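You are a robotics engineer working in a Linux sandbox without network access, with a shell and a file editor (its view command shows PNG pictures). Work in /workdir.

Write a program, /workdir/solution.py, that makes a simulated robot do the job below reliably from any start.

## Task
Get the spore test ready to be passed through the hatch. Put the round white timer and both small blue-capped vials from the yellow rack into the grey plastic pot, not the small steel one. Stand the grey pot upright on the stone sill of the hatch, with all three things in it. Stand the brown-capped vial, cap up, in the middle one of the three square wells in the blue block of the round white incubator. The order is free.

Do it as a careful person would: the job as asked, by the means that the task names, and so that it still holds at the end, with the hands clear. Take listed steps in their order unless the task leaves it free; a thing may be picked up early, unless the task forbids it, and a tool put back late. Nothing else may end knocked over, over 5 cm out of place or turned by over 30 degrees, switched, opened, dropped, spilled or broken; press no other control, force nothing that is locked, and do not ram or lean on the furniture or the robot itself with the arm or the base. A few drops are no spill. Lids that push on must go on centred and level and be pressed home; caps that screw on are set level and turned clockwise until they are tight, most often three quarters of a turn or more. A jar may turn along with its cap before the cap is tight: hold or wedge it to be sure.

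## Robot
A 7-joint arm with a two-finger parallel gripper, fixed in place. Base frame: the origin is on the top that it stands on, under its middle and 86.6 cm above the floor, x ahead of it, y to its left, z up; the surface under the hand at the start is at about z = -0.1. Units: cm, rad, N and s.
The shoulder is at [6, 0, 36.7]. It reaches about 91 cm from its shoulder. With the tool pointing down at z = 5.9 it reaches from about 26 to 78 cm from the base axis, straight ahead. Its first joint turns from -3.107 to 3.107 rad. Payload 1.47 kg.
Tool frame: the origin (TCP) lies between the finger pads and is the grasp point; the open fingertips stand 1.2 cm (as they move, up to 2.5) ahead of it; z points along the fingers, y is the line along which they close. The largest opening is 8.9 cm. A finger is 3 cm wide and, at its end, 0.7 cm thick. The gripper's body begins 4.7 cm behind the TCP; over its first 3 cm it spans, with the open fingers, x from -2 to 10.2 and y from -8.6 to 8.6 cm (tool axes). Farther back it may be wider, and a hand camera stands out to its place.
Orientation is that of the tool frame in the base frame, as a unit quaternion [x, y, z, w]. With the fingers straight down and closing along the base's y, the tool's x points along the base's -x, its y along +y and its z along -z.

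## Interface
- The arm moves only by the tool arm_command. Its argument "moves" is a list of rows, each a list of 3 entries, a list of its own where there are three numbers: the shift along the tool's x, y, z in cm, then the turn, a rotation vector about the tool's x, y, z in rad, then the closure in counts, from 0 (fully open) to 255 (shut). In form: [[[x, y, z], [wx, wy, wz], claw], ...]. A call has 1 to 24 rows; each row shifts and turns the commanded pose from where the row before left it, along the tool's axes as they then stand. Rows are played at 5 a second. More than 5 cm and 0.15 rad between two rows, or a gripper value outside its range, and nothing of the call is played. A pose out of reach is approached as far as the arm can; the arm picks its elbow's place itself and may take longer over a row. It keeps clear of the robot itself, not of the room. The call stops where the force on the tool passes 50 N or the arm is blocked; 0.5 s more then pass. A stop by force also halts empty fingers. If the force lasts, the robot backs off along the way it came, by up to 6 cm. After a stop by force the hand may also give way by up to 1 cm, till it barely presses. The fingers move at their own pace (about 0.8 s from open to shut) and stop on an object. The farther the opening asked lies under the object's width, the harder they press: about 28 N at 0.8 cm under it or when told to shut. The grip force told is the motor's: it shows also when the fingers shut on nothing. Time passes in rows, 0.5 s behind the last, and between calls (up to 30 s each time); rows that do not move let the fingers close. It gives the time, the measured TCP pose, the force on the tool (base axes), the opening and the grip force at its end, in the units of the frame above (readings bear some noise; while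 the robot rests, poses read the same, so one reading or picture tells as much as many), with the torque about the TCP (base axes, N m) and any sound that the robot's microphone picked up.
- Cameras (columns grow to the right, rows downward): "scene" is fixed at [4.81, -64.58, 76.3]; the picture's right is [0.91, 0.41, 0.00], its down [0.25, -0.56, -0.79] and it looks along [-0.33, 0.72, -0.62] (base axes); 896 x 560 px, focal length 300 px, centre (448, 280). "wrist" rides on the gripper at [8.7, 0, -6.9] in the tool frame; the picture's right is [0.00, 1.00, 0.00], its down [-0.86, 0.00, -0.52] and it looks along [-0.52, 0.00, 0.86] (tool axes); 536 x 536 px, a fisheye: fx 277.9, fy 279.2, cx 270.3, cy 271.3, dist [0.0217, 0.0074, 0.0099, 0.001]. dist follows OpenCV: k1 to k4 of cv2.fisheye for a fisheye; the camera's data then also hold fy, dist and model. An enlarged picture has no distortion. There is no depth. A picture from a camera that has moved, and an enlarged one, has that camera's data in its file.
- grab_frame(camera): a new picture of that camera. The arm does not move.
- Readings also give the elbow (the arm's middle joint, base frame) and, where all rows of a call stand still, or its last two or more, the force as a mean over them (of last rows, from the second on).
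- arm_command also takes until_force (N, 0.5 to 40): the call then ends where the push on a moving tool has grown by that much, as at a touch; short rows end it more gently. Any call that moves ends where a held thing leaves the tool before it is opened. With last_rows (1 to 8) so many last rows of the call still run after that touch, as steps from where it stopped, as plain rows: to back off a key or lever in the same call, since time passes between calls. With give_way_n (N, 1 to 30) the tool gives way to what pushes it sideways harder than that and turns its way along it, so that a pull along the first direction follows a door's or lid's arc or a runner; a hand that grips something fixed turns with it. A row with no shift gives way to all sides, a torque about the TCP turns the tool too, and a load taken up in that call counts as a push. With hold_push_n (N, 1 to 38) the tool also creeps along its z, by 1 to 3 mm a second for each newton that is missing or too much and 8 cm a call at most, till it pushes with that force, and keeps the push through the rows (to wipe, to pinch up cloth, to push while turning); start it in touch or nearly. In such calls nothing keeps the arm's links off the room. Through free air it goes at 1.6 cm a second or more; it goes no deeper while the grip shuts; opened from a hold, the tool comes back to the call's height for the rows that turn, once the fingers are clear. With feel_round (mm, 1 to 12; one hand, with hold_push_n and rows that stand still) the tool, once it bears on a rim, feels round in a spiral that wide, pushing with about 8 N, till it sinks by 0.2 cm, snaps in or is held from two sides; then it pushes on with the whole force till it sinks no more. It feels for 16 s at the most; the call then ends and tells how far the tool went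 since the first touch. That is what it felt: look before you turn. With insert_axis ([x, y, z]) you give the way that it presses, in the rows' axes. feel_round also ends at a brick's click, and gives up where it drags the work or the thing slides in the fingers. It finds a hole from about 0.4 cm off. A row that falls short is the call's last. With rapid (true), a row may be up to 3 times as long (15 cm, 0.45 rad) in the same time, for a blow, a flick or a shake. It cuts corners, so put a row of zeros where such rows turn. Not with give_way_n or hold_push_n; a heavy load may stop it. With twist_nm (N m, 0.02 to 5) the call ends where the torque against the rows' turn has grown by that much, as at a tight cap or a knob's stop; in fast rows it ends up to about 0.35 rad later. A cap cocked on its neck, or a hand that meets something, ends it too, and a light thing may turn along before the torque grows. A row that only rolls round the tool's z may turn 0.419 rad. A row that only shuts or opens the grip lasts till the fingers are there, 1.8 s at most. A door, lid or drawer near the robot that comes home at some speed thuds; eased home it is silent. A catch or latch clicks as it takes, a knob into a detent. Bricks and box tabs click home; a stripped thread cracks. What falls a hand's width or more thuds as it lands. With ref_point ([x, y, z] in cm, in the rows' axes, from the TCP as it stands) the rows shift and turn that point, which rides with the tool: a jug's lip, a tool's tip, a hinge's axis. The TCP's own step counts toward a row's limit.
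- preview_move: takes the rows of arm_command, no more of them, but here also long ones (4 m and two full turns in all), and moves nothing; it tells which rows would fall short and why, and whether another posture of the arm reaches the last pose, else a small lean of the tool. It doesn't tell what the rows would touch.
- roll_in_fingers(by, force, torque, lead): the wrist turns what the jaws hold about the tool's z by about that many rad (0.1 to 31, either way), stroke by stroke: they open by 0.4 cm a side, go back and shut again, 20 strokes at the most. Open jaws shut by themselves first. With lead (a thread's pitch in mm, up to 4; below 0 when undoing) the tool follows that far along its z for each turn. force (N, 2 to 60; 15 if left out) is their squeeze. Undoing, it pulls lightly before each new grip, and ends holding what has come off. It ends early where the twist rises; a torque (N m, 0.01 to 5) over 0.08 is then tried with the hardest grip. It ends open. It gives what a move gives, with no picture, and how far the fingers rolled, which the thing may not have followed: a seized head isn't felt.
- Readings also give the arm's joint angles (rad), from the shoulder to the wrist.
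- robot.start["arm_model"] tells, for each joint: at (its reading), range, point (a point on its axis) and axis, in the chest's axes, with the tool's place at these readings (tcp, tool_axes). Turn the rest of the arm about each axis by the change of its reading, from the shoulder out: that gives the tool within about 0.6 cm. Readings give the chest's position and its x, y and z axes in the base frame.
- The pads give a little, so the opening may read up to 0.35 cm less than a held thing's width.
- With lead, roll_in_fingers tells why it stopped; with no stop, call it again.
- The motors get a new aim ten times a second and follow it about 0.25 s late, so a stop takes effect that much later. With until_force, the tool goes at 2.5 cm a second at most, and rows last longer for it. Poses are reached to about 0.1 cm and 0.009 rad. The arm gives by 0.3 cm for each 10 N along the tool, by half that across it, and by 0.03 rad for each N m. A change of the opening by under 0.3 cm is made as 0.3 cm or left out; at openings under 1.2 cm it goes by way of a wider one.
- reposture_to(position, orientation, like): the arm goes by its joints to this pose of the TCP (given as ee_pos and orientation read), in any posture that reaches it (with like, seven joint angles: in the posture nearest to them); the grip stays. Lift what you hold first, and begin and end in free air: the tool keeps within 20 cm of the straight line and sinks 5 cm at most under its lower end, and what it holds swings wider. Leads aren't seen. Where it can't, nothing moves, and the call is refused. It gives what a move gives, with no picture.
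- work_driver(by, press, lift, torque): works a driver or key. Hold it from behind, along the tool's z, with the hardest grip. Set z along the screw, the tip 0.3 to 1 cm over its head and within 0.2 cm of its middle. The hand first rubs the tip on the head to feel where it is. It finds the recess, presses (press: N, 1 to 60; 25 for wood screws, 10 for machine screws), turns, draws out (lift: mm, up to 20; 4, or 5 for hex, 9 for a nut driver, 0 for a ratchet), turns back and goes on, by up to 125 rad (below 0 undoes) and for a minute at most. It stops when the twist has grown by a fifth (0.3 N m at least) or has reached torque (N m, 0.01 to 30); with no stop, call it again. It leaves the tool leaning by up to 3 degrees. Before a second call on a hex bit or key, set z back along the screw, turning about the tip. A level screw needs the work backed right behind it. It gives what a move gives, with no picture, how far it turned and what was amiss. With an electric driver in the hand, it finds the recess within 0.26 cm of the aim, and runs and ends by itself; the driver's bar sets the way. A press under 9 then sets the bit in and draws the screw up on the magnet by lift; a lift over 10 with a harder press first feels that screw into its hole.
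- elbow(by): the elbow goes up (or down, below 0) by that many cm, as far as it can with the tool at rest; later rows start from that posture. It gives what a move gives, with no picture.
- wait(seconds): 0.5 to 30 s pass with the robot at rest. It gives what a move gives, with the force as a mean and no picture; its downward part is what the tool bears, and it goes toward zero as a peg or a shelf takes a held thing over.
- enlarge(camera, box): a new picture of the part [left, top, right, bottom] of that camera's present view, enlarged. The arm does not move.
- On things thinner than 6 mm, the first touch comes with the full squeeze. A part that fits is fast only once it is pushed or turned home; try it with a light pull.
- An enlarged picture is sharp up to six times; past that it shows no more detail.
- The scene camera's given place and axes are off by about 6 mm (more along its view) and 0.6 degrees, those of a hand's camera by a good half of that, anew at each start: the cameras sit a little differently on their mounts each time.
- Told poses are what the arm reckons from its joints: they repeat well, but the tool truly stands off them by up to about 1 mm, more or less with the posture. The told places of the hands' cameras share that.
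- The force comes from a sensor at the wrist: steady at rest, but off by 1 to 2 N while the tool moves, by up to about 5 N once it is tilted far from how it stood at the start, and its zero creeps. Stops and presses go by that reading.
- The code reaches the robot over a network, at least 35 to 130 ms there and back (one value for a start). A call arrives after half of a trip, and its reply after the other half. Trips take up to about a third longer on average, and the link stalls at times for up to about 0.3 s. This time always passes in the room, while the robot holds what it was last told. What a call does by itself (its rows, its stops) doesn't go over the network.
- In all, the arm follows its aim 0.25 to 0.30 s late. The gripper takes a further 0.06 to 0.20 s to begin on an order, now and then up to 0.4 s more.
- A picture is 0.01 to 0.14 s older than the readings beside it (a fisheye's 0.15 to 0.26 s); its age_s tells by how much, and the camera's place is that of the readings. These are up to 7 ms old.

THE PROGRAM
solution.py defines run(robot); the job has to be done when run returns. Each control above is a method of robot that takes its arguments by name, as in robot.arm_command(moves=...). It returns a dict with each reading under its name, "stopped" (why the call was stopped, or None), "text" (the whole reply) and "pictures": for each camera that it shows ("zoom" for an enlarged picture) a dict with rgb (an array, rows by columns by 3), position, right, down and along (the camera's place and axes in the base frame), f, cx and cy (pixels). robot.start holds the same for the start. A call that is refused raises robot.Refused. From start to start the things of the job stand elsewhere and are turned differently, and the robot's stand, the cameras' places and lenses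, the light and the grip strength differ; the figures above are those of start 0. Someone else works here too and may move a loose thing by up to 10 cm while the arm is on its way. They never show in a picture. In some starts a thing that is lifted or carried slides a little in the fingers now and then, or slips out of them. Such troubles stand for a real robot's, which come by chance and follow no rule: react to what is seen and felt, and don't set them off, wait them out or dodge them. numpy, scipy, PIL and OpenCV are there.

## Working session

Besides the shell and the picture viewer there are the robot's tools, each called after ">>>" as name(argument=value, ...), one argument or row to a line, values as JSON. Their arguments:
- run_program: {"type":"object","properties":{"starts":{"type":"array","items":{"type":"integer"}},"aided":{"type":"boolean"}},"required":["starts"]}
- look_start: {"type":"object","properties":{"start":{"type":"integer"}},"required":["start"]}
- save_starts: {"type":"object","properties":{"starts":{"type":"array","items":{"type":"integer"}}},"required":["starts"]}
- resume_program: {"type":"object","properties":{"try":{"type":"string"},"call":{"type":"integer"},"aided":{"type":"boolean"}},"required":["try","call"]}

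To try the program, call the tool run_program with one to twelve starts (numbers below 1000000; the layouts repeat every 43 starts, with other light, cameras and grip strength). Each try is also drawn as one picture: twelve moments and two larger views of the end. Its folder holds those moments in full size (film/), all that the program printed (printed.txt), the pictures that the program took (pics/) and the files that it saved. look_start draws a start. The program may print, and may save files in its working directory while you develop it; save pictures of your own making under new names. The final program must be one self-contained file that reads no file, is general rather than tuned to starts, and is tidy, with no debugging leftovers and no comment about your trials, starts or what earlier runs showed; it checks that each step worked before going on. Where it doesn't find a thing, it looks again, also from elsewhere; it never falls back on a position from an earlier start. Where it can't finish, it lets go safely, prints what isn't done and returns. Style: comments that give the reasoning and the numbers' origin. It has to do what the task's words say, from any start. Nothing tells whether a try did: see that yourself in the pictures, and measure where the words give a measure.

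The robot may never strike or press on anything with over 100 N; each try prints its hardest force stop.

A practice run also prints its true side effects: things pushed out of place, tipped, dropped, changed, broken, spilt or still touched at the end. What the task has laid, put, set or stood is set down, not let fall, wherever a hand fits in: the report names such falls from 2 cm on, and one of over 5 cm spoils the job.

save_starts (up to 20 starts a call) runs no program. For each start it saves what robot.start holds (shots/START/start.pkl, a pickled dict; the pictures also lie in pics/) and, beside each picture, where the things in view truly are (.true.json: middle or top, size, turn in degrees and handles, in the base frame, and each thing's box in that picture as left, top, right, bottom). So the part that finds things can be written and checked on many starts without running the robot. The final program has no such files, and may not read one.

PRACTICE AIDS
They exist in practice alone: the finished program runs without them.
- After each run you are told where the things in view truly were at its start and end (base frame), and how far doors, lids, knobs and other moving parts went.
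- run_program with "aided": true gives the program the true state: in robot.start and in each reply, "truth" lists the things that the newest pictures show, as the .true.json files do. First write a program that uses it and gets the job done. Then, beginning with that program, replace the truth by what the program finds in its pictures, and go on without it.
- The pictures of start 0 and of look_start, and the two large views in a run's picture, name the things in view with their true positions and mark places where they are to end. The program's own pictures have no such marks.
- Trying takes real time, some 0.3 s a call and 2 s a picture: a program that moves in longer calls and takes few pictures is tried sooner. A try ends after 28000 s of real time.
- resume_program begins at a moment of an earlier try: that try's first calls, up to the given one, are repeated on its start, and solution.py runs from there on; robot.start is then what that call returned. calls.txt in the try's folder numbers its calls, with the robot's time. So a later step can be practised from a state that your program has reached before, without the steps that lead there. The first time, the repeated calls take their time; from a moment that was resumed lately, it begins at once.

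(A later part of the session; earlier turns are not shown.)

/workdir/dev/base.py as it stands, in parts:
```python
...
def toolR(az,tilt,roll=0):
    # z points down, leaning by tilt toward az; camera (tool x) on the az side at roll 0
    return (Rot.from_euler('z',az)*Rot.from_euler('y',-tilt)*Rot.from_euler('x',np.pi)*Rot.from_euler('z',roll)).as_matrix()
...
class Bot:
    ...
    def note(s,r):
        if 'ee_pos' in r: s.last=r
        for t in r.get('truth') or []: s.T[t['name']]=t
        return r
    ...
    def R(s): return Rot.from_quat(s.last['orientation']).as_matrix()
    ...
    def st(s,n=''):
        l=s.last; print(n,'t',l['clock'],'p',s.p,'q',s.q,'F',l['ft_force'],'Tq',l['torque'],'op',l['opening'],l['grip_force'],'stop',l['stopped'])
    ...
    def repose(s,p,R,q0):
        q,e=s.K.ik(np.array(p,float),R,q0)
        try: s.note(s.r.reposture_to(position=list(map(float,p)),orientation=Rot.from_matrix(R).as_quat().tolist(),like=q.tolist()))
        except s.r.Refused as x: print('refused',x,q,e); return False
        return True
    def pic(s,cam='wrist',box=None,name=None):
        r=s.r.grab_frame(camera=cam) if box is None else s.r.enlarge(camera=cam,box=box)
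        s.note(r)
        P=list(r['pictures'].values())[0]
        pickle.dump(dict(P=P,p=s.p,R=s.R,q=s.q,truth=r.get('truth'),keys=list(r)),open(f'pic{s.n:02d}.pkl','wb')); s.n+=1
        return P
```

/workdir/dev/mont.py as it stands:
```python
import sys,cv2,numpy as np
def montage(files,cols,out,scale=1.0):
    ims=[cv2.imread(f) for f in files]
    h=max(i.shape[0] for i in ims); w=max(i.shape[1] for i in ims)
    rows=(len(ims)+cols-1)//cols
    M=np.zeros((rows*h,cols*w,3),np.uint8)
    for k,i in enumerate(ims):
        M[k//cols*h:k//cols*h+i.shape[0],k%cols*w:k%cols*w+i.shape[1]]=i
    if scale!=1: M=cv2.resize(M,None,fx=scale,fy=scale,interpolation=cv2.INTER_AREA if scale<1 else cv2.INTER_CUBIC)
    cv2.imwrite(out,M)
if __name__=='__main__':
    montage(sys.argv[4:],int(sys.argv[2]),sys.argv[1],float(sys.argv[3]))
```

```bash
cd /workdir; ls runs/006_start0 runs/006_start0/pics; cat runs/006_start0/calls.txt | cut -c1-200 | head -40; P=runs/006_start0/pics; python3 dev/mont.py dev/m1.png 3 1 $(ls $P/*wrist.png | head -12); python3 dev/mont.py dev/m2.png 3 1 $(ls $P/*zoom*.png)
```

```text
runs/006_start0:
calls.txt
film
film.png
pic00.pkl
pic01.pkl
pic02.pkl
pic03.pkl
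pic04.pkl
pic05.pkl
pic06.pkl
pic07.pkl
pic08.pkl
pic09.pkl
pic10.pkl
pic11.pkl
pic12.pkl
pic13.pkl
pic14.pkl
pic15.pkl
pics
printed.txt
solution.py

runs/006_start0/pics:
000_scene.json
000_scene.png
000_wrist.json
000_wrist.png
002_wrist.json
002_wrist.png
005_wrist.json
005_wrist.png
006_zoom.json
006_zoom.png
007_zoom.json
007_zoom.png
009_wrist.json
009_wrist.png
010_zoom.json
010_zoom.png
013_wrist.json
013_wrist.png
015_wrist.json
015_wrist.png
016_zoom.json
016_zoom.png
018_wrist.json
018_wrist.png
019_zoom.json
019_zoom.png
022_wrist.json
022_wrist.png
024_wrist.json
024_wrist.png
028_wrist.json
028_wrist.png
030_wrist.json
030_wrist.png
031_zoom.json
031_zoom.png
1 3.5 s reposture_to
2 3.6 s grab_frame
3 5.2 s arm_command
4 5.3 s grab_frame
5 5.4 s enlarge
6 5.4 s enlarge
7 7.6 s arm_command
8 7.7 s grab_frame
9 7.7 s enlarge
10 10.4 s arm_command
11 10.4 s grab_frame
12 12.2 s arm_command
13 12.3 s grab_frame
14 12.3 s enlarge
15 14.4 s arm_command
16 14.4 s grab_frame
17 14.5 s enlarge
18 17.0 s arm_command
19 17.1 s grab_frame
20 18.3 s arm_command
21 18.4 s grab_frame
22 21.1 s arm_command
23 23.0 s arm_command
24 23.0 s grab_frame
25 26.4 s arm_command
26 26.5 s grab_frame
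27 26.6 s enlarge
```

View /workdir/dev/m1.png

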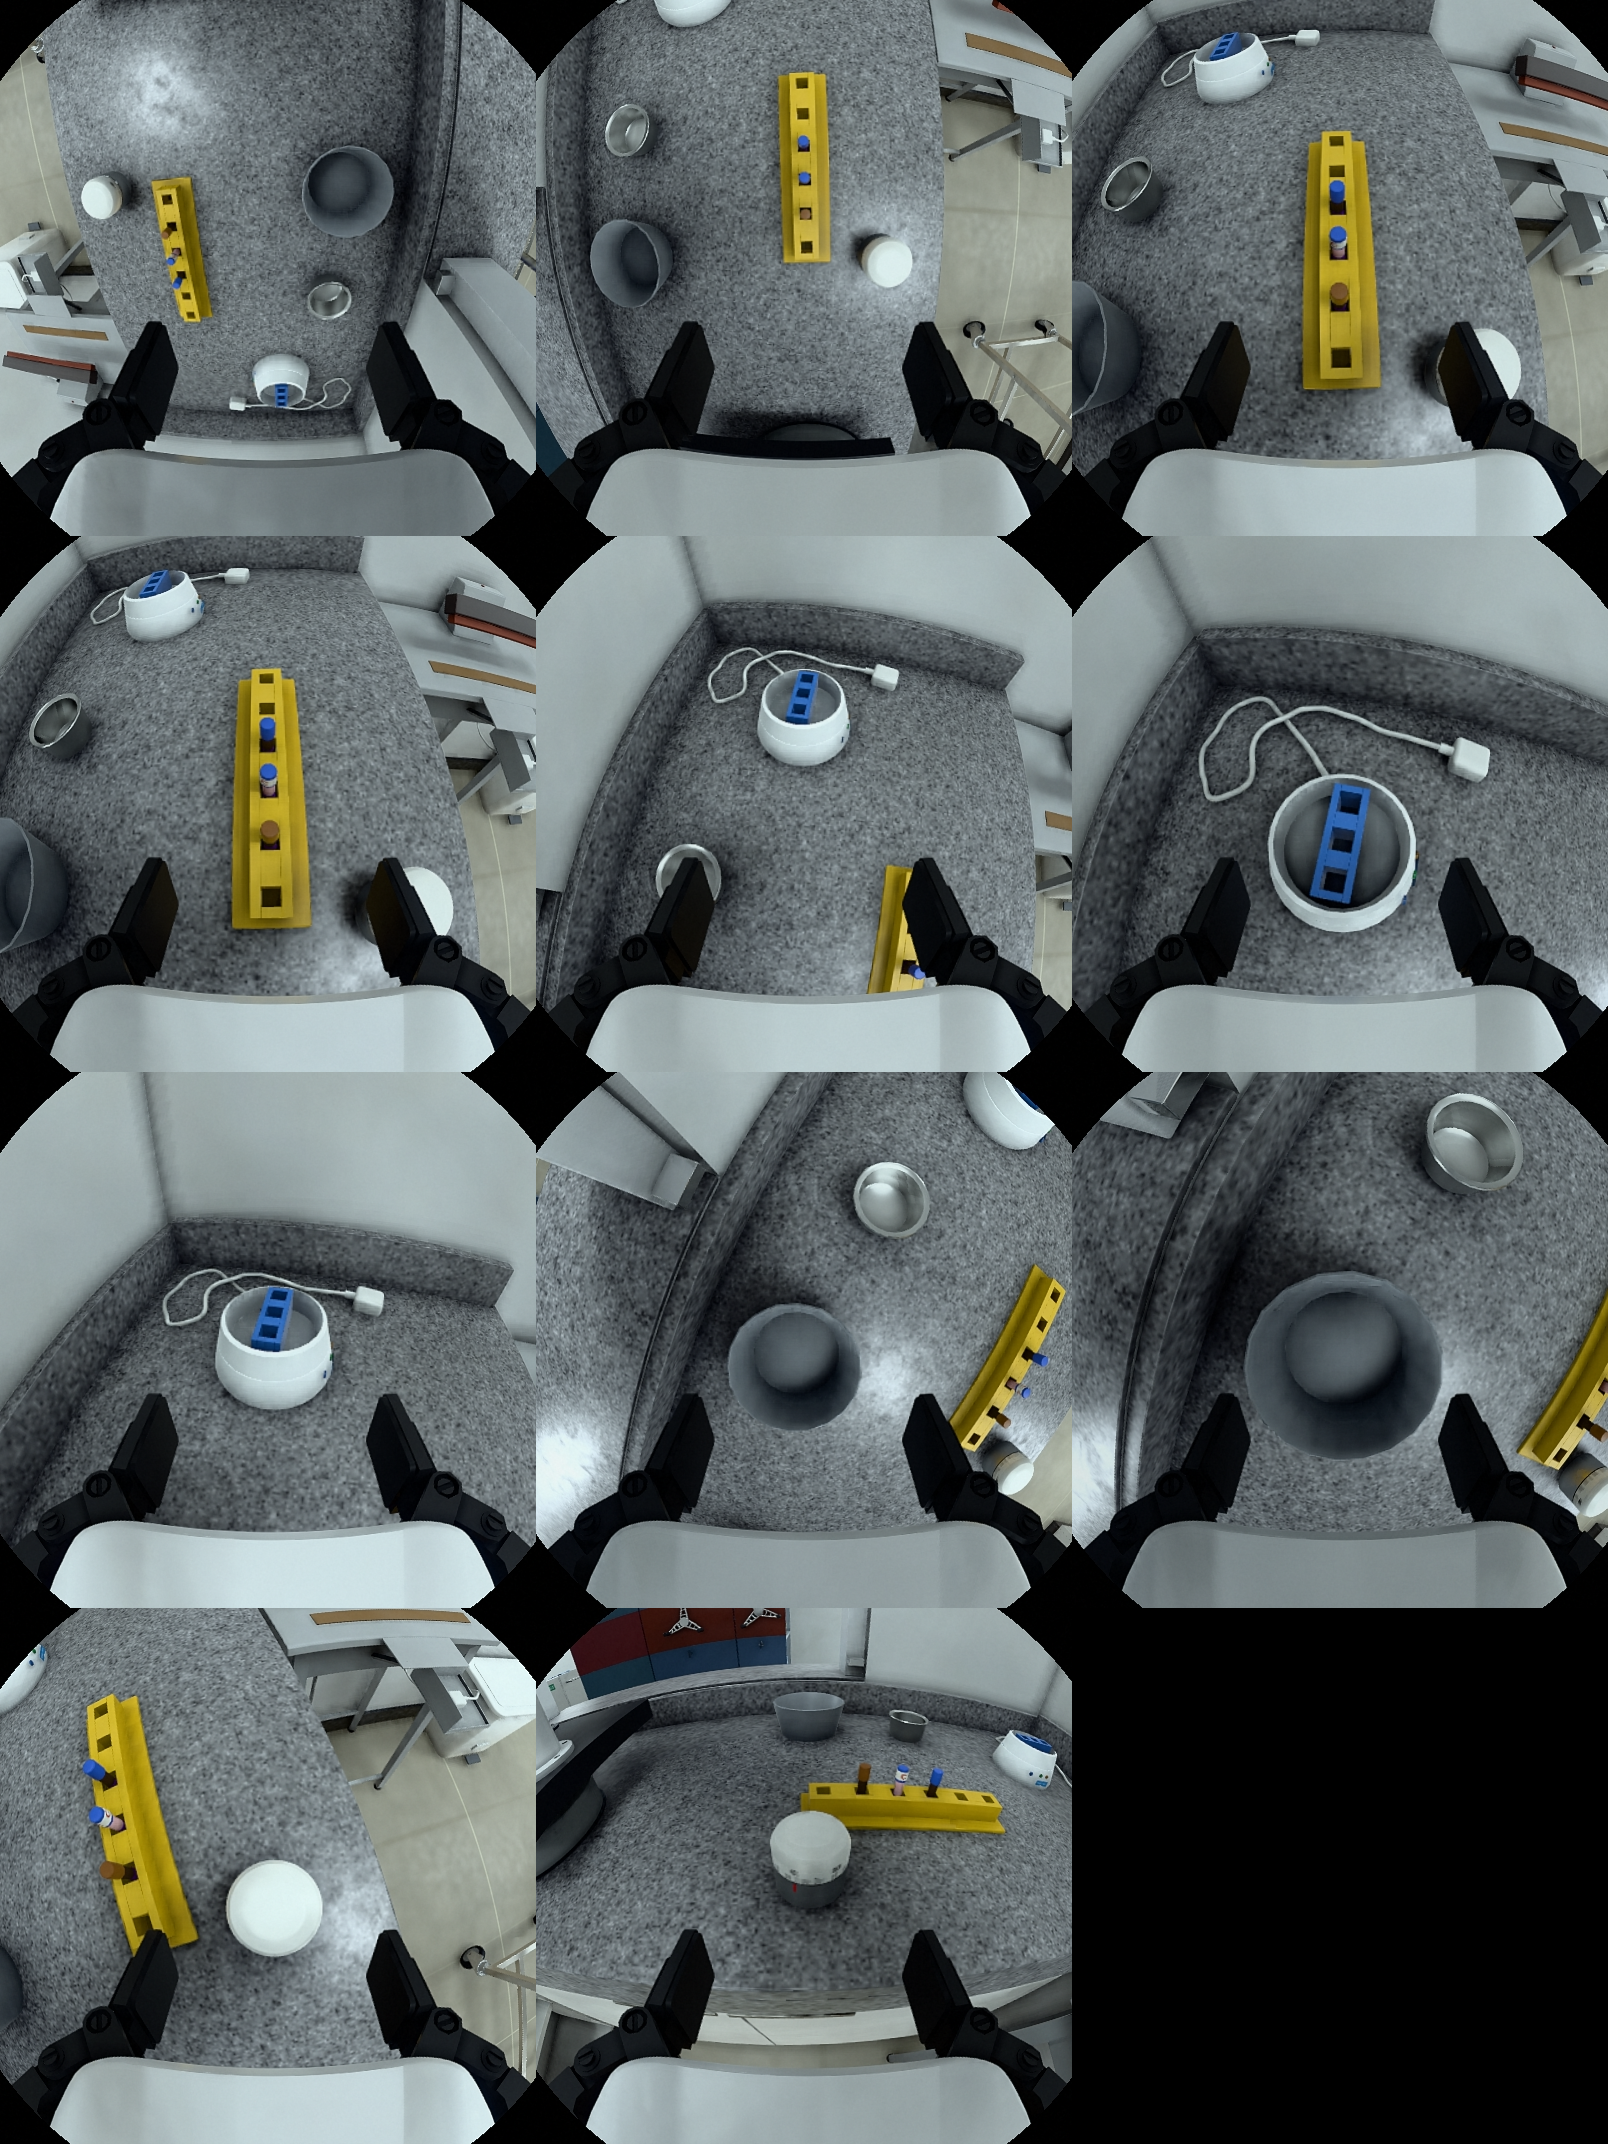

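View /workdir/dev/m2.png

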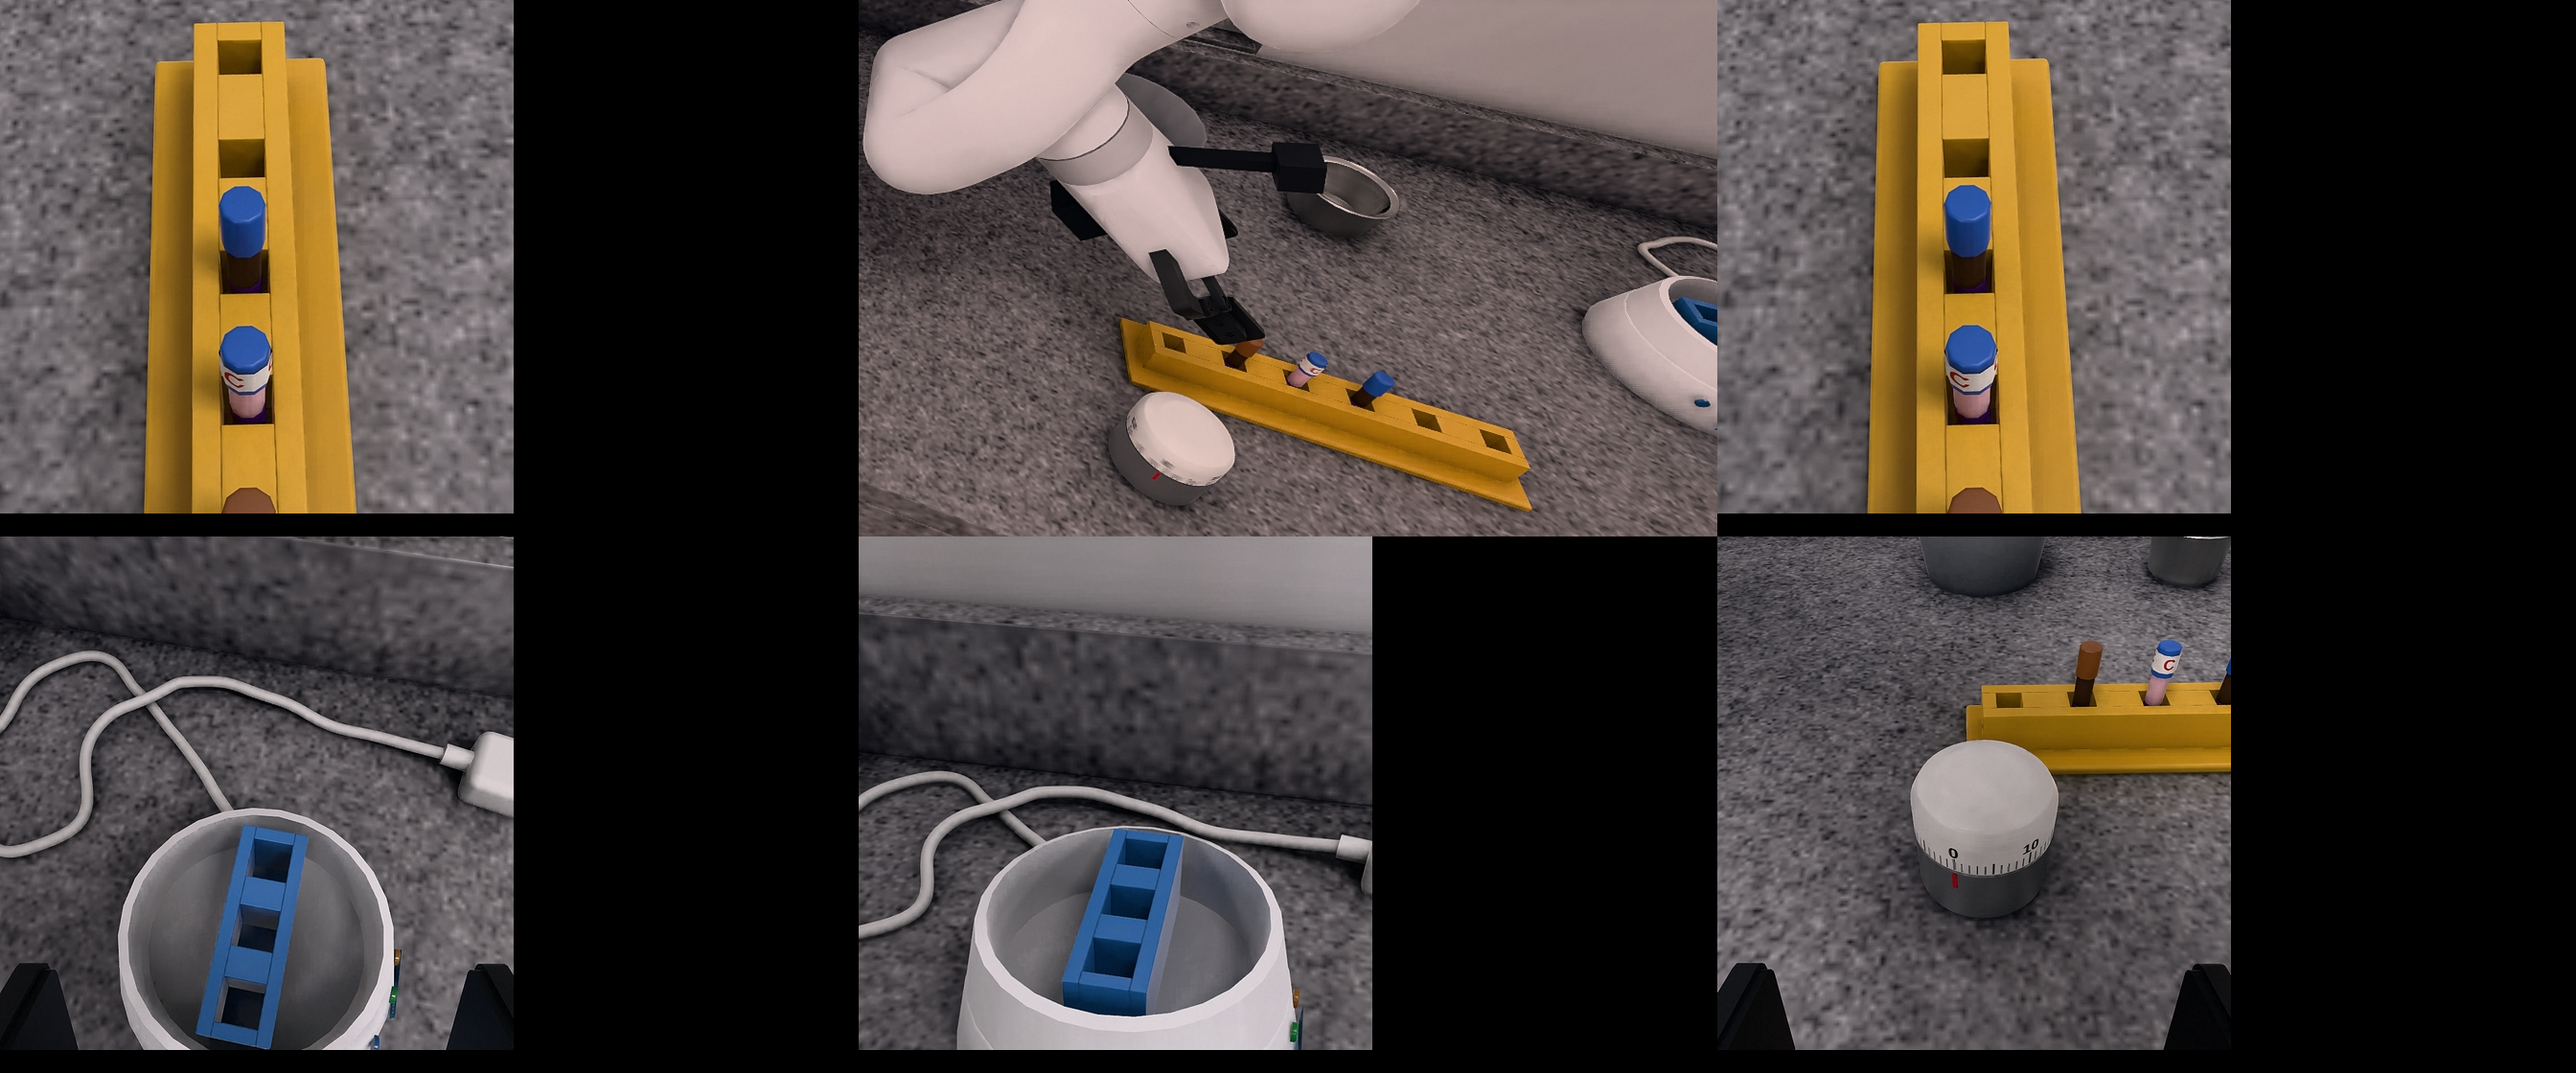

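```bash
cd /workdir; cat > dev/cam.py <<'E'
import numpy as np, cv2, pickle, glob
from scipy.spatial.transform import Rotation as Rot
from scipy.optimize import least_squares
np.set_printoptions(precision=2,suppress=True,linewidth=160)
class View:
    def __init__(s,P,fix=None):
        s.rgb=P['rgb']; s.P=P
        s.told_p=np.array(P['position'],float)
        s.told_R=Rot.from_matrix(np.column_stack([P['right'],P['down'],P['along']])).as_matrix()
        s.f=np.array([P['f'],P.get('fy',P['f'])]); s.c=np.array([P['cx'],P['cy']]); s.k=P.get('dist') if P.get('model')=='fisheye' else None
        s.set(np.zeros(6) if fix is None else fix)
    def set(s,d):
        s.p=s.told_p+s.told_R@d[:3]; s.R=s.told_R@Rot.from_rotvec(d[3:6]).as_matrix()
    def proj(s,X):
        c=(np.asarray(X,float)-s.p)@s.R
        if s.k is None: return c[...,:2]/np.maximum(c[...,2:],1e-6)*s.f+s.c-0.5
        r=np.maximum(np.hypot(c[...,0],c[...,1]),1e-9); t=np.arctan2(r,c[...,2]); t2=t*t; k=s.k
        td=t*(1+t2*(k[0]+t2*(k[1]+t2*(k[2]+t2*k[3]))))
        return c[...,:2]*(td/r)[...,None]*s.f+s.c-0.5
    def ray_c(s,uv):
        m=(np.asarray(uv,float)+0.5-s.c)/s.f
        if s.k is None: d=np.concatenate([m,np.ones(m.shape[:-1]+(1,))],-1); return d/np.linalg.norm(d,axis=-1,keepdims=True)
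        td=np.maximum(np.linalg.norm(m,axis=-1),1e-9); t=td.copy(); k=s.k
        for _ in range(8):
            t2=t*t; t=t-(t*(1+t2*(k[0]+t2*(k[1]+t2*(k[2]+t2*k[3]))))-td)/(1+t2*(3*k[0]+t2*(5*k[1]+t2*(7*k[2]+t2*9*k[3]))))
        return np.concatenate([m*(np.sin(t)/td)[...,None],np.cos(t)[...,None]],-1)
    def ray(s,uv): return s.ray_c(uv)@s.R.T
    def plane(s,uv,z):
        d=s.ray(uv); return s.p+d*((z-s.p[2])/d[...,2])[...,None]
    def ortho(s,x0,y0,nx,ny,res,z,img=None):
        g=np.stack(np.meshgrid(x0+res*np.arange(nx),y0+res*np.arange(ny)),-1); X=np.concatenate([g,np.full((ny,nx,1),z)],-1)
        uv=s.proj(X).astype(np.float32)
        return cv2.remap(s.rgb if img is None else img,uv[...,0],uv[...,1],cv2.INTER_LINEAR),uv,X
def matches(V,z,box,res=0.1,half=20,search=14,step=30,far=55):
    x0,y0,x1,y1=box; nx,ny=int((x1-x0)/res),int((y1-y0)/res); O=[]
    for v in V:
        g=cv2.cvtColor(v.rgb,cv2.COLOR_RGB2GRAY).astype(np.float32)
        o,uv,X=v.ortho(x0,y0,nx,ny,res,z,np.log(g+10))
        d=X-v.p; dist=np.linalg.norm(d,axis=-1)
        ok=(uv[...,0]>3)&(uv[...,0]<532)&(uv[...,1]>3)&(uv[...,1]<440)&(dist<far)&(-d[...,2]/dist>0.55)&(np.linalg.norm(uv-v.c,axis=-1)<300)
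        o=cv2.GaussianBlur(o,(0,0),1.0)-cv2.GaussianBlur(o,(0,0),4)
        O.append((np.clip(o,-.12,.12),cv2.erode(ok.astype(np.uint8),np.ones((2*half+1,)*2),borderValue=0)))
    M=[]; m=half+search
    for i in range(len(V)):
        for j in range(i+1,len(V)):
            for r in range(m,ny-m,step):
                for c in range(m,nx-m,step):
                    if not(O[i][1][r,c] and O[j][1][r,c]): continue
                    S=cv2.matchTemplate(O[j][0][r-m:r+m+1,c-m:c+m+1],O[i][0][r-half:r+half+1,c-half:c+half+1],cv2.TM_CCOEFF_NORMED)
                    _,b,_,(a,e)=cv2.minMaxLoc(S)
                    if b<0.6 or not(0<a<2*search and 0<e<2*search): continue
                    dx=0.5*(S[e,a-1]-S[e,a+1])/(S[e,a-1]-2*b+S[e,a+1]); dy=0.5*(S[e-1,a]-S[e+1,a])/(S[e-1,a]-2*b+S[e+1,a])
                    A=np.array([x0+c*res,y0+r*res,z]); Bq=A+res*np.array([a+dx-search,e+dy-search,0])
                    M.append((i,j,V[i].ray_c(V[i].proj(A)),V[j].ray_c(V[j].proj(Bq)),b))
    return M
def solve(V,M,x0):
    I=np.array([m[0] for m in M]);J=np.array([m[1] for m in M]);a=np.array([m[2] for m in M]);b=np.array([m[3] for m in M])
    TP=np.array([v.told_p for v in V]);TR=np.array([v.told_R for v in V])
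    def hit(x,I,a):
        p=TP[I]+TR[I]@x[:3]; d=np.einsum('nij,nj->ni',TR[I],a@Rot.from_rotvec(x[3:6]).as_matrix().T)
        return (p+d*((x[6]-p[:,2])/d[:,2])[:,None])[:,:2]
    f=lambda x:(hit(x,I,a)-hit(x,J,b)).ravel()
    r=least_squares(f,x0,loss='soft_l1',f_scale=0.05,x_scale=[1,1,1,.02,.02,.02,1])
    return r.x,np.linalg.norm(r.fun.reshape(-1,2),axis=1),I,J
def load(run): return [pickle.load(open(f,'rb')) for f in sorted(glob.glob(run+'/pic*.pkl'))]
def calib(V,box,z=-0.4,verbose=True):
    x=np.r_[np.zeros(6),z]
    for it in range(2):
        M=matches(V,x[6],box)
        x,res,I,J=solve(V,M,x)
        for v in V: v.set(x)
        if verbose: print(len(M),x[:3],np.degrees(x[3:6]),'z %.3f'%x[6],'res',np.percentile(res,[50,90]).round(3))
    return x
def tri(obs):
    A=np.zeros((3,3));b=np.zeros(3)
    for v,uv in obs:
        d=v.ray(np.array(uv,float));Q=np.eye(3)-np.outer(d,d);A+=Q;b+=Q@v.p
    X=np.linalg.solve(A,b); return X,[float(np.linalg.norm(v.proj(X)-uv).round(1)) for v,uv in obs]
E
cat > dev/t2.py <<'E'
import sys,time; sys.path.insert(0,'dev')
from cam import *
D=load('runs/006_start0')
V=[View(d['P']) for d in D if d['P'].get('model')=='fisheye']
t=time.time(); x=calib(V,(20,-20,90,35)); print(time.time()-t)
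x2=calib(V[:5],(20,-20,90,35)); x2=calib(V[5:],(20,-20,90,35))
pickle.dump(x,open('dev/x0.pkl','wb'))
for k,d in enumerate(D): print(k,d['P'].get('model'),d['P']['f'],d['keys'])
E
python3 dev/t2.py
```

```text
1897 [ 0.04  0.06 -0.35] [ 0.17 -0.29  0.04] z -0.200 res [0.14 0.27]
1931 [ 0.03  0.06 -0.35] [ 0.18 -0.28  0.04] z -0.202 res [0.14 0.27]
3.284271478652954
714 [ 1.86  0.09 -0.77] [-0.07 -0.31  0.23] z -0.101 res [0.1  0.25]
714 [ 1.88  0.1  -0.77] [-0.06 -0.32  0.23] z -0.103 res [0.1  0.25]
216 [-0.04  0.08 -0.2 ] [ 0.2  -0.18  0.04] z -0.322 res [0.07 0.33]
213 [-0.04  0.09 -0.19] [ 0.23 -0.18  0.04] z -0.325 res [0.07 0.43]
0 fisheye 277.9 ['stopped', 'text', 'taken', 'truth', 'pictures']
1 fisheye 277.9 ['stopped', 'text', 'taken', 'truth', 'pictures']
2 None 831.9 ['stopped', 'text', '2.99 times; it has an f, cx and cy of its own', 'truth', 'pictures']
3 None 989.1 ['stopped', 'text', '3.29 times; it has an f, cx and cy of its own', 'truth', 'pictures']
4 fisheye 277.9 ['stopped', 'text', 'taken', 'truth', 'pictures']
5 None 831.9 ['stopped', 'text', '2.99 times; it has an f, cx and cy of its own', 'truth', 'pictures']
6 fisheye 277.9 ['stopped', 'text', 'taken', 'truth', 'pictures']
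7 fisheye 277.9 ['stopped', 'text', 'taken', 'truth', 'pictures']
8 None 527.4 ['stopped', 'text', '1.90 times; it has an f, cx and cy of its own', 'truth', 'pictures']
9 fisheye 277.9 ['stopped', 'text', 'taken', 'truth', 'pictures']
10 None 831.9 ['stopped', 'text', '2.99 times; it has an f, cx and cy of its own', 'truth', 'pictures']
11 fisheye 277.9 ['stopped', 'text', 'taken', 'truth', 'pictures']
12 fisheye 277.9 ['stopped', 'text', 'taken', 'truth', 'pictures']
13 fisheye 277.9 ['stopped', 'text', 'taken', 'truth', 'pictures']
14 fisheye 277.9 ['stopped', 'text', 'taken', 'truth', 'pictures']
15 None 527.4 ['stopped', 'text', '1.90 times; it has an f, cx and cy of its own', 'truth', 'pictures']
```

```bash
cd /workdir; cat dev/cam.py | grep -v "^def load" > dev/base2.py; cat dev/base.py >> dev/base2.py; cat >> dev/base2.py <<'E'
def snap(B,X=None,half=None):
    B.note(B.r.wait(seconds=0.5)); v=View(B.pic())
    if X is not None:
        for x,h in zip(X,half):
            u=v.proj(np.array(x,float)); B.pic(box=[int(max(0,u[0]-h)),int(max(0,u[1]-h)),int(min(536,u[0]+h)),int(min(536,u[1]+h))])
    return v
E
cat dev/base2.py > solution.py; cat >> solution.py <<'E'
def run(robot):
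    B=Bot(robot); B.st()
    def go(p,az,t,roll=0):
        R=toolR(az,t,roll); a=np.arctan2(p[1],p[0]-6)
        ok=B.repose(p,R,[a,0.3,0,2.2,0,0.6,0]); B.st()
    W=[82.9,17.2,5.5]; P=[41.4,25.1,3]; T=[41.3,-9.9,3]; VV=[47,0.3,4.5]
    go([42,0,28],0,0.3); snap(B)
    go([45,0,22],1.0,0.4); snap(B)
    go([45,0,22],-1.0,0.4); snap(B)
    go([55,5,18],0,0.9); snap(B)
    go([45,5,20],0,0.0); snap(B)
    go([78,16,14],0.22,0.8); snap(B,[W],[70])
    go([70,14,12],0.22,1.2); snap(B,[W],[70])
    go([74,5,13],0.9,1.0); snap(B,[W],[70])
    go([60,5,20],0.2,0.7)
    go([44,24,12],0.6,0.4); snap(B,[P],[120])
    go([47,10,10],1.9,1.2); snap(B,[P],[110])
    go([45,0,25],0,0.4)
    go([44,-8,9],1.3,1.1); snap(B,[VV],[50])
    go([42,-22,12],1.57,1.1); snap(B,[T],[60])
    go([45,0,25],0,0.4)
    go([30,-8,20],0,-0.1); snap(B)
    go([30,10,25],0,-0.2); snap(B)
    go([25,25,25],1.2,1.2); snap(B)
    go([10,35,25],1.57,0.5); snap(B)
    go([20,25,35],1.57,1.6); snap(B)
    B.pic('scene')
E
```

```text
(no output)
```

>>> run_program(
  starts=[0],
  aided=true,
)

```text
start 0: the program ran to its end; ended at 67 s after 62 calls; force stops 0; side effects: none; picture: runs/007_start0/film.png
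truly, at the start (base frame, cm): kitchen timer middle [41.3, -9.9, 1.6], turned -23.0 degrees; drip pot middle [41.4, 25.1, 2.9], turned -12.0 degrees; blue-capped control spore vial middle [51.2, 0.4, 3.3], turned 1.0 degrees; blue-capped processed spore vial middle [55.4, 0.5, 3.3], turned 1.0 degrees; brown-capped processed spore vial middle [47.0, 0.3, 3.3], turned 1.0 degrees; incubator middle well top [82.9, 17.2, 3.9], turned 1.0 degrees; vial rack middle [53.3, 0.4, 1.4], turned 1.0 degrees; gallipot middle [59.7, 24.6, 2.1], turned 1.0 degrees; dial middle [41.3, -9.9, 4.6], turned to 0.0 degrees (shut 0.0, open 355.0)
truly, at the end (base frame, cm): kitchen timer middle [41.6, -9.3, 1.6], turned -10.0 degrees; drip pot middle [40.0, 23.0, 2.9], turned -11.0 degrees; blue-capped control spore vial middle [51.2, 0.4, 3.3], turned 1.0 degrees; blue-capped processed spore vial middle [55.4, 0.5, 3.3], turned 1.0 degrees; hatch sill top [7.1, 49.3, 7.7], turned 1.0 degrees; brown-capped processed spore vial middle [47.0, 0.3, 3.3], turned 1.0 degrees; incubator middle well top [82.9, 17.2, 3.9], turned 1.0 degrees
truly, parts that move: dial turns from 0 (shut) to 355 (open) degrees: 0 at the start, 0 to 0 on the way, 0 at the end
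2, 0.0] op 8.88 0.1 stop None
 t 20.2 p [45.05  4.99 20.05] q [ 0.35 -0.05 -0.23  2.5  -0.01  0.68  0.13] F [-0.5, -0.2, 0.0] Tq [0.02, -0.07, 0.0] op 8.88 0.0 stop None
 t 23.2 p [78.05 15.98 14.05] q [ 0.22  0.9  -0.    1.69 -0.01 -0.24  0.01] F [-0.2, -0.4, 0.4] Tq [0.04, 0.02, 0.04] op 8.88 0.0 stop None
 t 26.2 p [70.   13.97 12.05] q [ 0.22  1.04 -0.01  1.98 -0.01 -1.07  0.01] F [-0.3, 0.1, -0.1] Tq [-0.01, -0.02, -0.04] op 8.88 0.0 stop None
 t 30.0 p [74.03  5.05 13.09] q [-0.9   1.26  1.03  1.76  0.15  0.18 -1.57] F [-0.1, -0.4, -0.2] Tq [0.05, 0.0, 0.01] op 8.88 0.0 stop None
 t 33.4 p [59.96  5.02 19.99] q [-0.4   0.32  0.5   2.5   0.11 -0.33 -0.3 ] F [0.1, -0.4, 0.3] Tq [0.03, 0.04, 0.02] op 8.88 0.1 stop None
 t 35.2 p [43.96 24.02 11.94] q [ 0.44  0.29  0.2   2.62  0.41 -0.18 -0.39] F [0.0, -0.2, 0.1] Tq [0.03, 0.01, 0.01] op 8.88 0.1 stop None
 t 39.6 p [47.    9.95  9.98] q [-0.7   0.89  0.52  1.94  0.6   1.21 -2.56] F [-0.4, -0.4, 0.0] Tq [0.01, -0.01, -0.08] op 8.88 0.1 stop None
 t 44.5 p [44.92  0.03 24.96] q [-0.01 -0.37  0.01  2.81  0.    0.3   0.  ] F [-0.5, -0.2, -0.3] Tq [0.02, -0.07, 0.01] op 8.88 0.1 stop None
 t 48.2 p [44.01 -8.03  9.01] q [-1.22  0.74  0.53  2.21  0.74  1.   -2.65] F [-0.4, -0.7, -0.4] Tq [0.09, -0.03, -0.04] op 8.88 0.1 stop None
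 t 50.8 p [ 41.99 -22.1   12.01] q [-1.28  0.92  0.47  1.66  0.31  1.5  -2.54] F [-0.4, -0.5, 0.1] Tq [0.02, -0.01, -0.04] op 8.88 0.1 stop None
 t 55.6 p [45.   -0.02 24.99] q [ 0.   -0.37 -0.    2.81 -0.01  0.31  0.01] F [-0.1, -0.3, -0.1] Tq [0.03, -0.02, 0.02] op 8.88 0.0 stop None
 t 57.1 p [29.97 -8.09 19.98] q [-0.31 -0.48  0.01  2.88 -0.03  0.84 -0.29] F [0.0, -0.3, 0.1] Tq [0.05, 0.01, -0.01] op 8.88 0.1 stop None
 t 59.7 p [29.99 10.02 25.04] q [ 0.36 -0.48 -0.02  2.7   0.06  1.11  0.31] F [-0.5, 0.0, -0.4] Tq [0.01, -0.06, 0.0] op 8.88 0.2 stop None
refused it found no way there; nothing moved [ 2.9  -0.44 -2.69  3.16 -0.83 -1.36 -0.54] 3.803098522713461
 t 60.8 p [30.    9.99 25.02] q [ 0.36 -0.48 -0.02  2.7   0.06  1.11  0.31] F [-0.2, 0.0, -0.4] Tq [0.01, -0.03, 0.0] op 8.88 0.0 stop None
 t 64.1 p [ 9.99 34.98 24.96] q [ 1.49 -0.56 -0.02  3.    0.19  0.21 -0.28] F [-0.4, 0.0, 0.1] Tq [0.0, -0.05, -0.03] op 8.88 0.0 stop None
refused it found no way there; nothing moved [ 0.26  0.38 -0.17  3.11 -1.51 -1.66 -0.34] 1.23342375233105
 t 65.2 p [10.01 34.97 24.97] q [ 1.49 -0.56 -0.03  3.    0.19  0.21 -0.29] F [-0.1, -0.2, 0.2] Tq [0.01, -0.01, -0.02] op 8.88 0.1 stop None
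```

```bash
cd /workdir; cat > dev/t2.py <<'E'
import sys,time; sys.path.insert(0,'dev')
from cam import *
D=load('runs/007_start0')
V=[View(d['P']) for d in D if d['P'].get('model')=='fisheye']
t=time.time(); x=calib(V,(10,-20,90,35)); print(time.time()-t)
x2=calib(V[:5],(20,-20,90,35)); x2=calib(V[5:],(10,-20,90,35))
pickle.dump(x,open('dev/x0.pkl','wb'))
for v in V: v.set(x)
M=matches(V,x[6],(10,-20,90,35)); x,res,I,J=solve(V,M,x)
for i in range(len(V)): print(i,[('%.2f'%np.median(res[(I==i)&(J==j)]) if ((I==i)&(J==j)).sum()>3 else '  - ') for j in range(len(V))])
for k,d in enumerate(D):
    cv2.imwrite(f'dev/p{k:02d}.png',d['P']['rgb'][...,::-1]); print(k,d['P'].get('model'),d['P']['f'],d['p'])
E
python3 dev/t2.py; python3 dev/mont.py dev/m1.png 4 1 dev/p{06,08,10,12,14,16,18,19,20,22,23,13}.png
```

```text
5576 [ 0.12 -0.04 -0.4 ] [ 0.07 -0.33 -0.04] z -0.125 res [0.04 0.07]
5628 [ 0.12 -0.04 -0.4 ] [ 0.07 -0.33 -0.04] z -0.124 res [0.04 0.07]
9.353854179382324
1577 [ 0.13 -0.   -0.4 ] [ 0.14 -0.35  0.  ] z -0.103 res [0.02 0.1 ]
1552 [ 0.13 -0.   -0.4 ] [ 0.14 -0.35  0.  ] z -0.104 res [0.02 0.12]
1292 [ 0.11 -0.04 -0.42] [ 0.05 -0.32 -0.02] z -0.119 res [0.03 0.06]
1284 [ 0.11 -0.03 -0.42] [ 0.06 -0.32 -0.02] z -0.118 res [0.03 0.06]
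0 ['  - ', '0.03', '0.03', '0.04', '0.01', '0.02', '0.02', '0.02', '0.07', '0.04', '0.05', '0.05', '0.06', '0.04', '0.04', '  - ', '  - ']
1 ['  - ', '  - ', '0.03', '0.02', '0.03', '0.04', '0.05', '0.04', '0.05', '0.02', '0.03', '0.03', '0.04', '0.04', '0.04', '0.08', '0.08']
2 ['  - ', '  - ', '  - ', '0.03', '0.04', '0.03', '0.04', '0.04', '0.06', '0.03', '0.02', '0.04', '0.03', '0.03', '0.03', '  - ', '  - ']
3 ['  - ', '  - ', '  - ', '  - ', '0.03', '0.03', '0.04', '0.04', '0.05', '0.01', '0.02', '0.03', '  - ', '  - ', '  - ', '  - ', '  - ']
4 ['  - ', '  - ', '  - ', '  - ', '  - ', '  - ', '  - ', '0.04', '0.06', '0.05', '0.06', '0.06', '0.08', '0.06', '0.06', '  - ', '  - ']
5 ['  - ', '  - ', '  - ', '  - ', '  - ', '  - ', '0.03', '0.02', '  - ', '  - ', '  - ', '  - ', '  - ', '  - ', '  - ', '  - ', '  - ']
6 ['  - ', '  - ', '  - ', '  - ', '  - ', '  - ', '  - ', '0.03', '0.07', '  - ', '  - ', '  - ', '  - ', '  - ', '  - ', '  - ', '  - ']
7 ['  - ', '  - ', '  - ', '  - ', '  - ', '  - ', '  - ', '  - ', '0.05', '0.04', '  - ', '  - ', '  - ', '  - ', '  - ', '  - ', '  - ']
8 ['  - ', '  - ', '  - ', '  - ', '  - ', '  - ', '  - ', '  - ', '  - ', '0.03', '0.05', '  - ', '  - ', '  - ', '  - ', '  - ', '  - ']
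9 ['  - ', '  - ', '  - ', '  - ', '  - ', '  - ', '  - ', '  - ', '  - ', '  - ', '0.02', '  - ', '0.03', '0.04', '0.04', '  - ', '  - ']
10 ['  - ', '  - ', '  - ', '  - ', '  - ', '  - ', '  - ', '  - ', '  - ', '  - ', '  - ', '0.06', '0.02', '0.03', '0.03', '  - ', '  - ']
11 ['  - ', '  - ', '  - ', '  - ', '  - ', '  - ', '  - ', '  - ', '  - ', '  - ', '  - ', '  - ', '0.07', '0.03', '0.03', '  - ', '  - ']
12 ['  - ', '  - ', '  - ', '  - ', '  - ', '  - ', '  - ', '  - ', '  - ', '  - ', '  - ', '  - ', '  - ', '0.05', '0.05', '0.07', '0.07']
13 ['  - ', '  - ', '  - ', '  - ', '  - ', '  - ', '  - ', '  - ', '  - ', '  - ', '  - ', '  - ', '  - ', '  - ', '0.00', '0.03', '0.03']
14 ['  - ', '  - ', '  - ', '  - ', '  - ', '  - ', '  - ', '  - ', '  - ', '  - ', '  - ', '  - ', '  - ', '  - ', '  - ', '0.03', '0.03']
15 ['  - ', '  - ', '  - ', '  - ', '  - ', '  - ', '  - ', '  - ', '  - ', '  - ', '  - ', '  - ', '  - ', '  - ', '  - ', '  - ', '0.00']
16 ['  - ', '  - ', '  - ', '  - ', '  - ', '  - ', '  - ', '  - ', '  - ', '  - ', '  - ', '  - ', '  - ', '  - ', '  - ', '  - ', '  - ']
0 fisheye 277.9 [42.    0.02 27.98]
1 fisheye 277.9 [44.99 -0.02 22.  ]
2 fisheye 277.9 [45.02 -0.01 22.  ]
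3 fisheye 277.9 [54.99  4.99 18.  ]
4 fisheye 277.9 [45.05  4.99 19.96]
5 fisheye 277.9 [78.01 15.98 13.97]
6 None 1010.9 [78.01 15.98 13.97]
7 fisheye 277.9 [70.01 13.98 12.04]
8 None 996.4 [70.01 13.98 12.04]
9 fisheye 277.9 [74.03  5.05 13.01]
10 None 951.4 [74.03  5.05 13.01]
11 fisheye 277.9 [44.01 24.02 11.95]
12 None 496.9 [44.01 24.02 11.95]
13 fisheye 277.9 [47.01  9.99 10.01]
14 None 573.8 [47.01  9.99 10.01]
15 fisheye 277.9 [43.99 -7.98  9.01]
16 None 1445.7 [43.99 -7.98  9.01]
17 fisheye 277.9 [ 42.02 -22.02  11.96]
18 None 1191.6 [ 42.02 -22.02  11.96]
19 fisheye 277.9 [30.02 -8.07 19.99]
20 fisheye 277.9 [30.    9.99 25.02]
21 fisheye 277.9 [30.    9.99 25.02]
22 fisheye 277.9 [10.01 34.97 24.97]
23 fisheye 277.9 [10.01 34.97 24.97]
24 None 300.3 [10.01 34.97 24.97]
```

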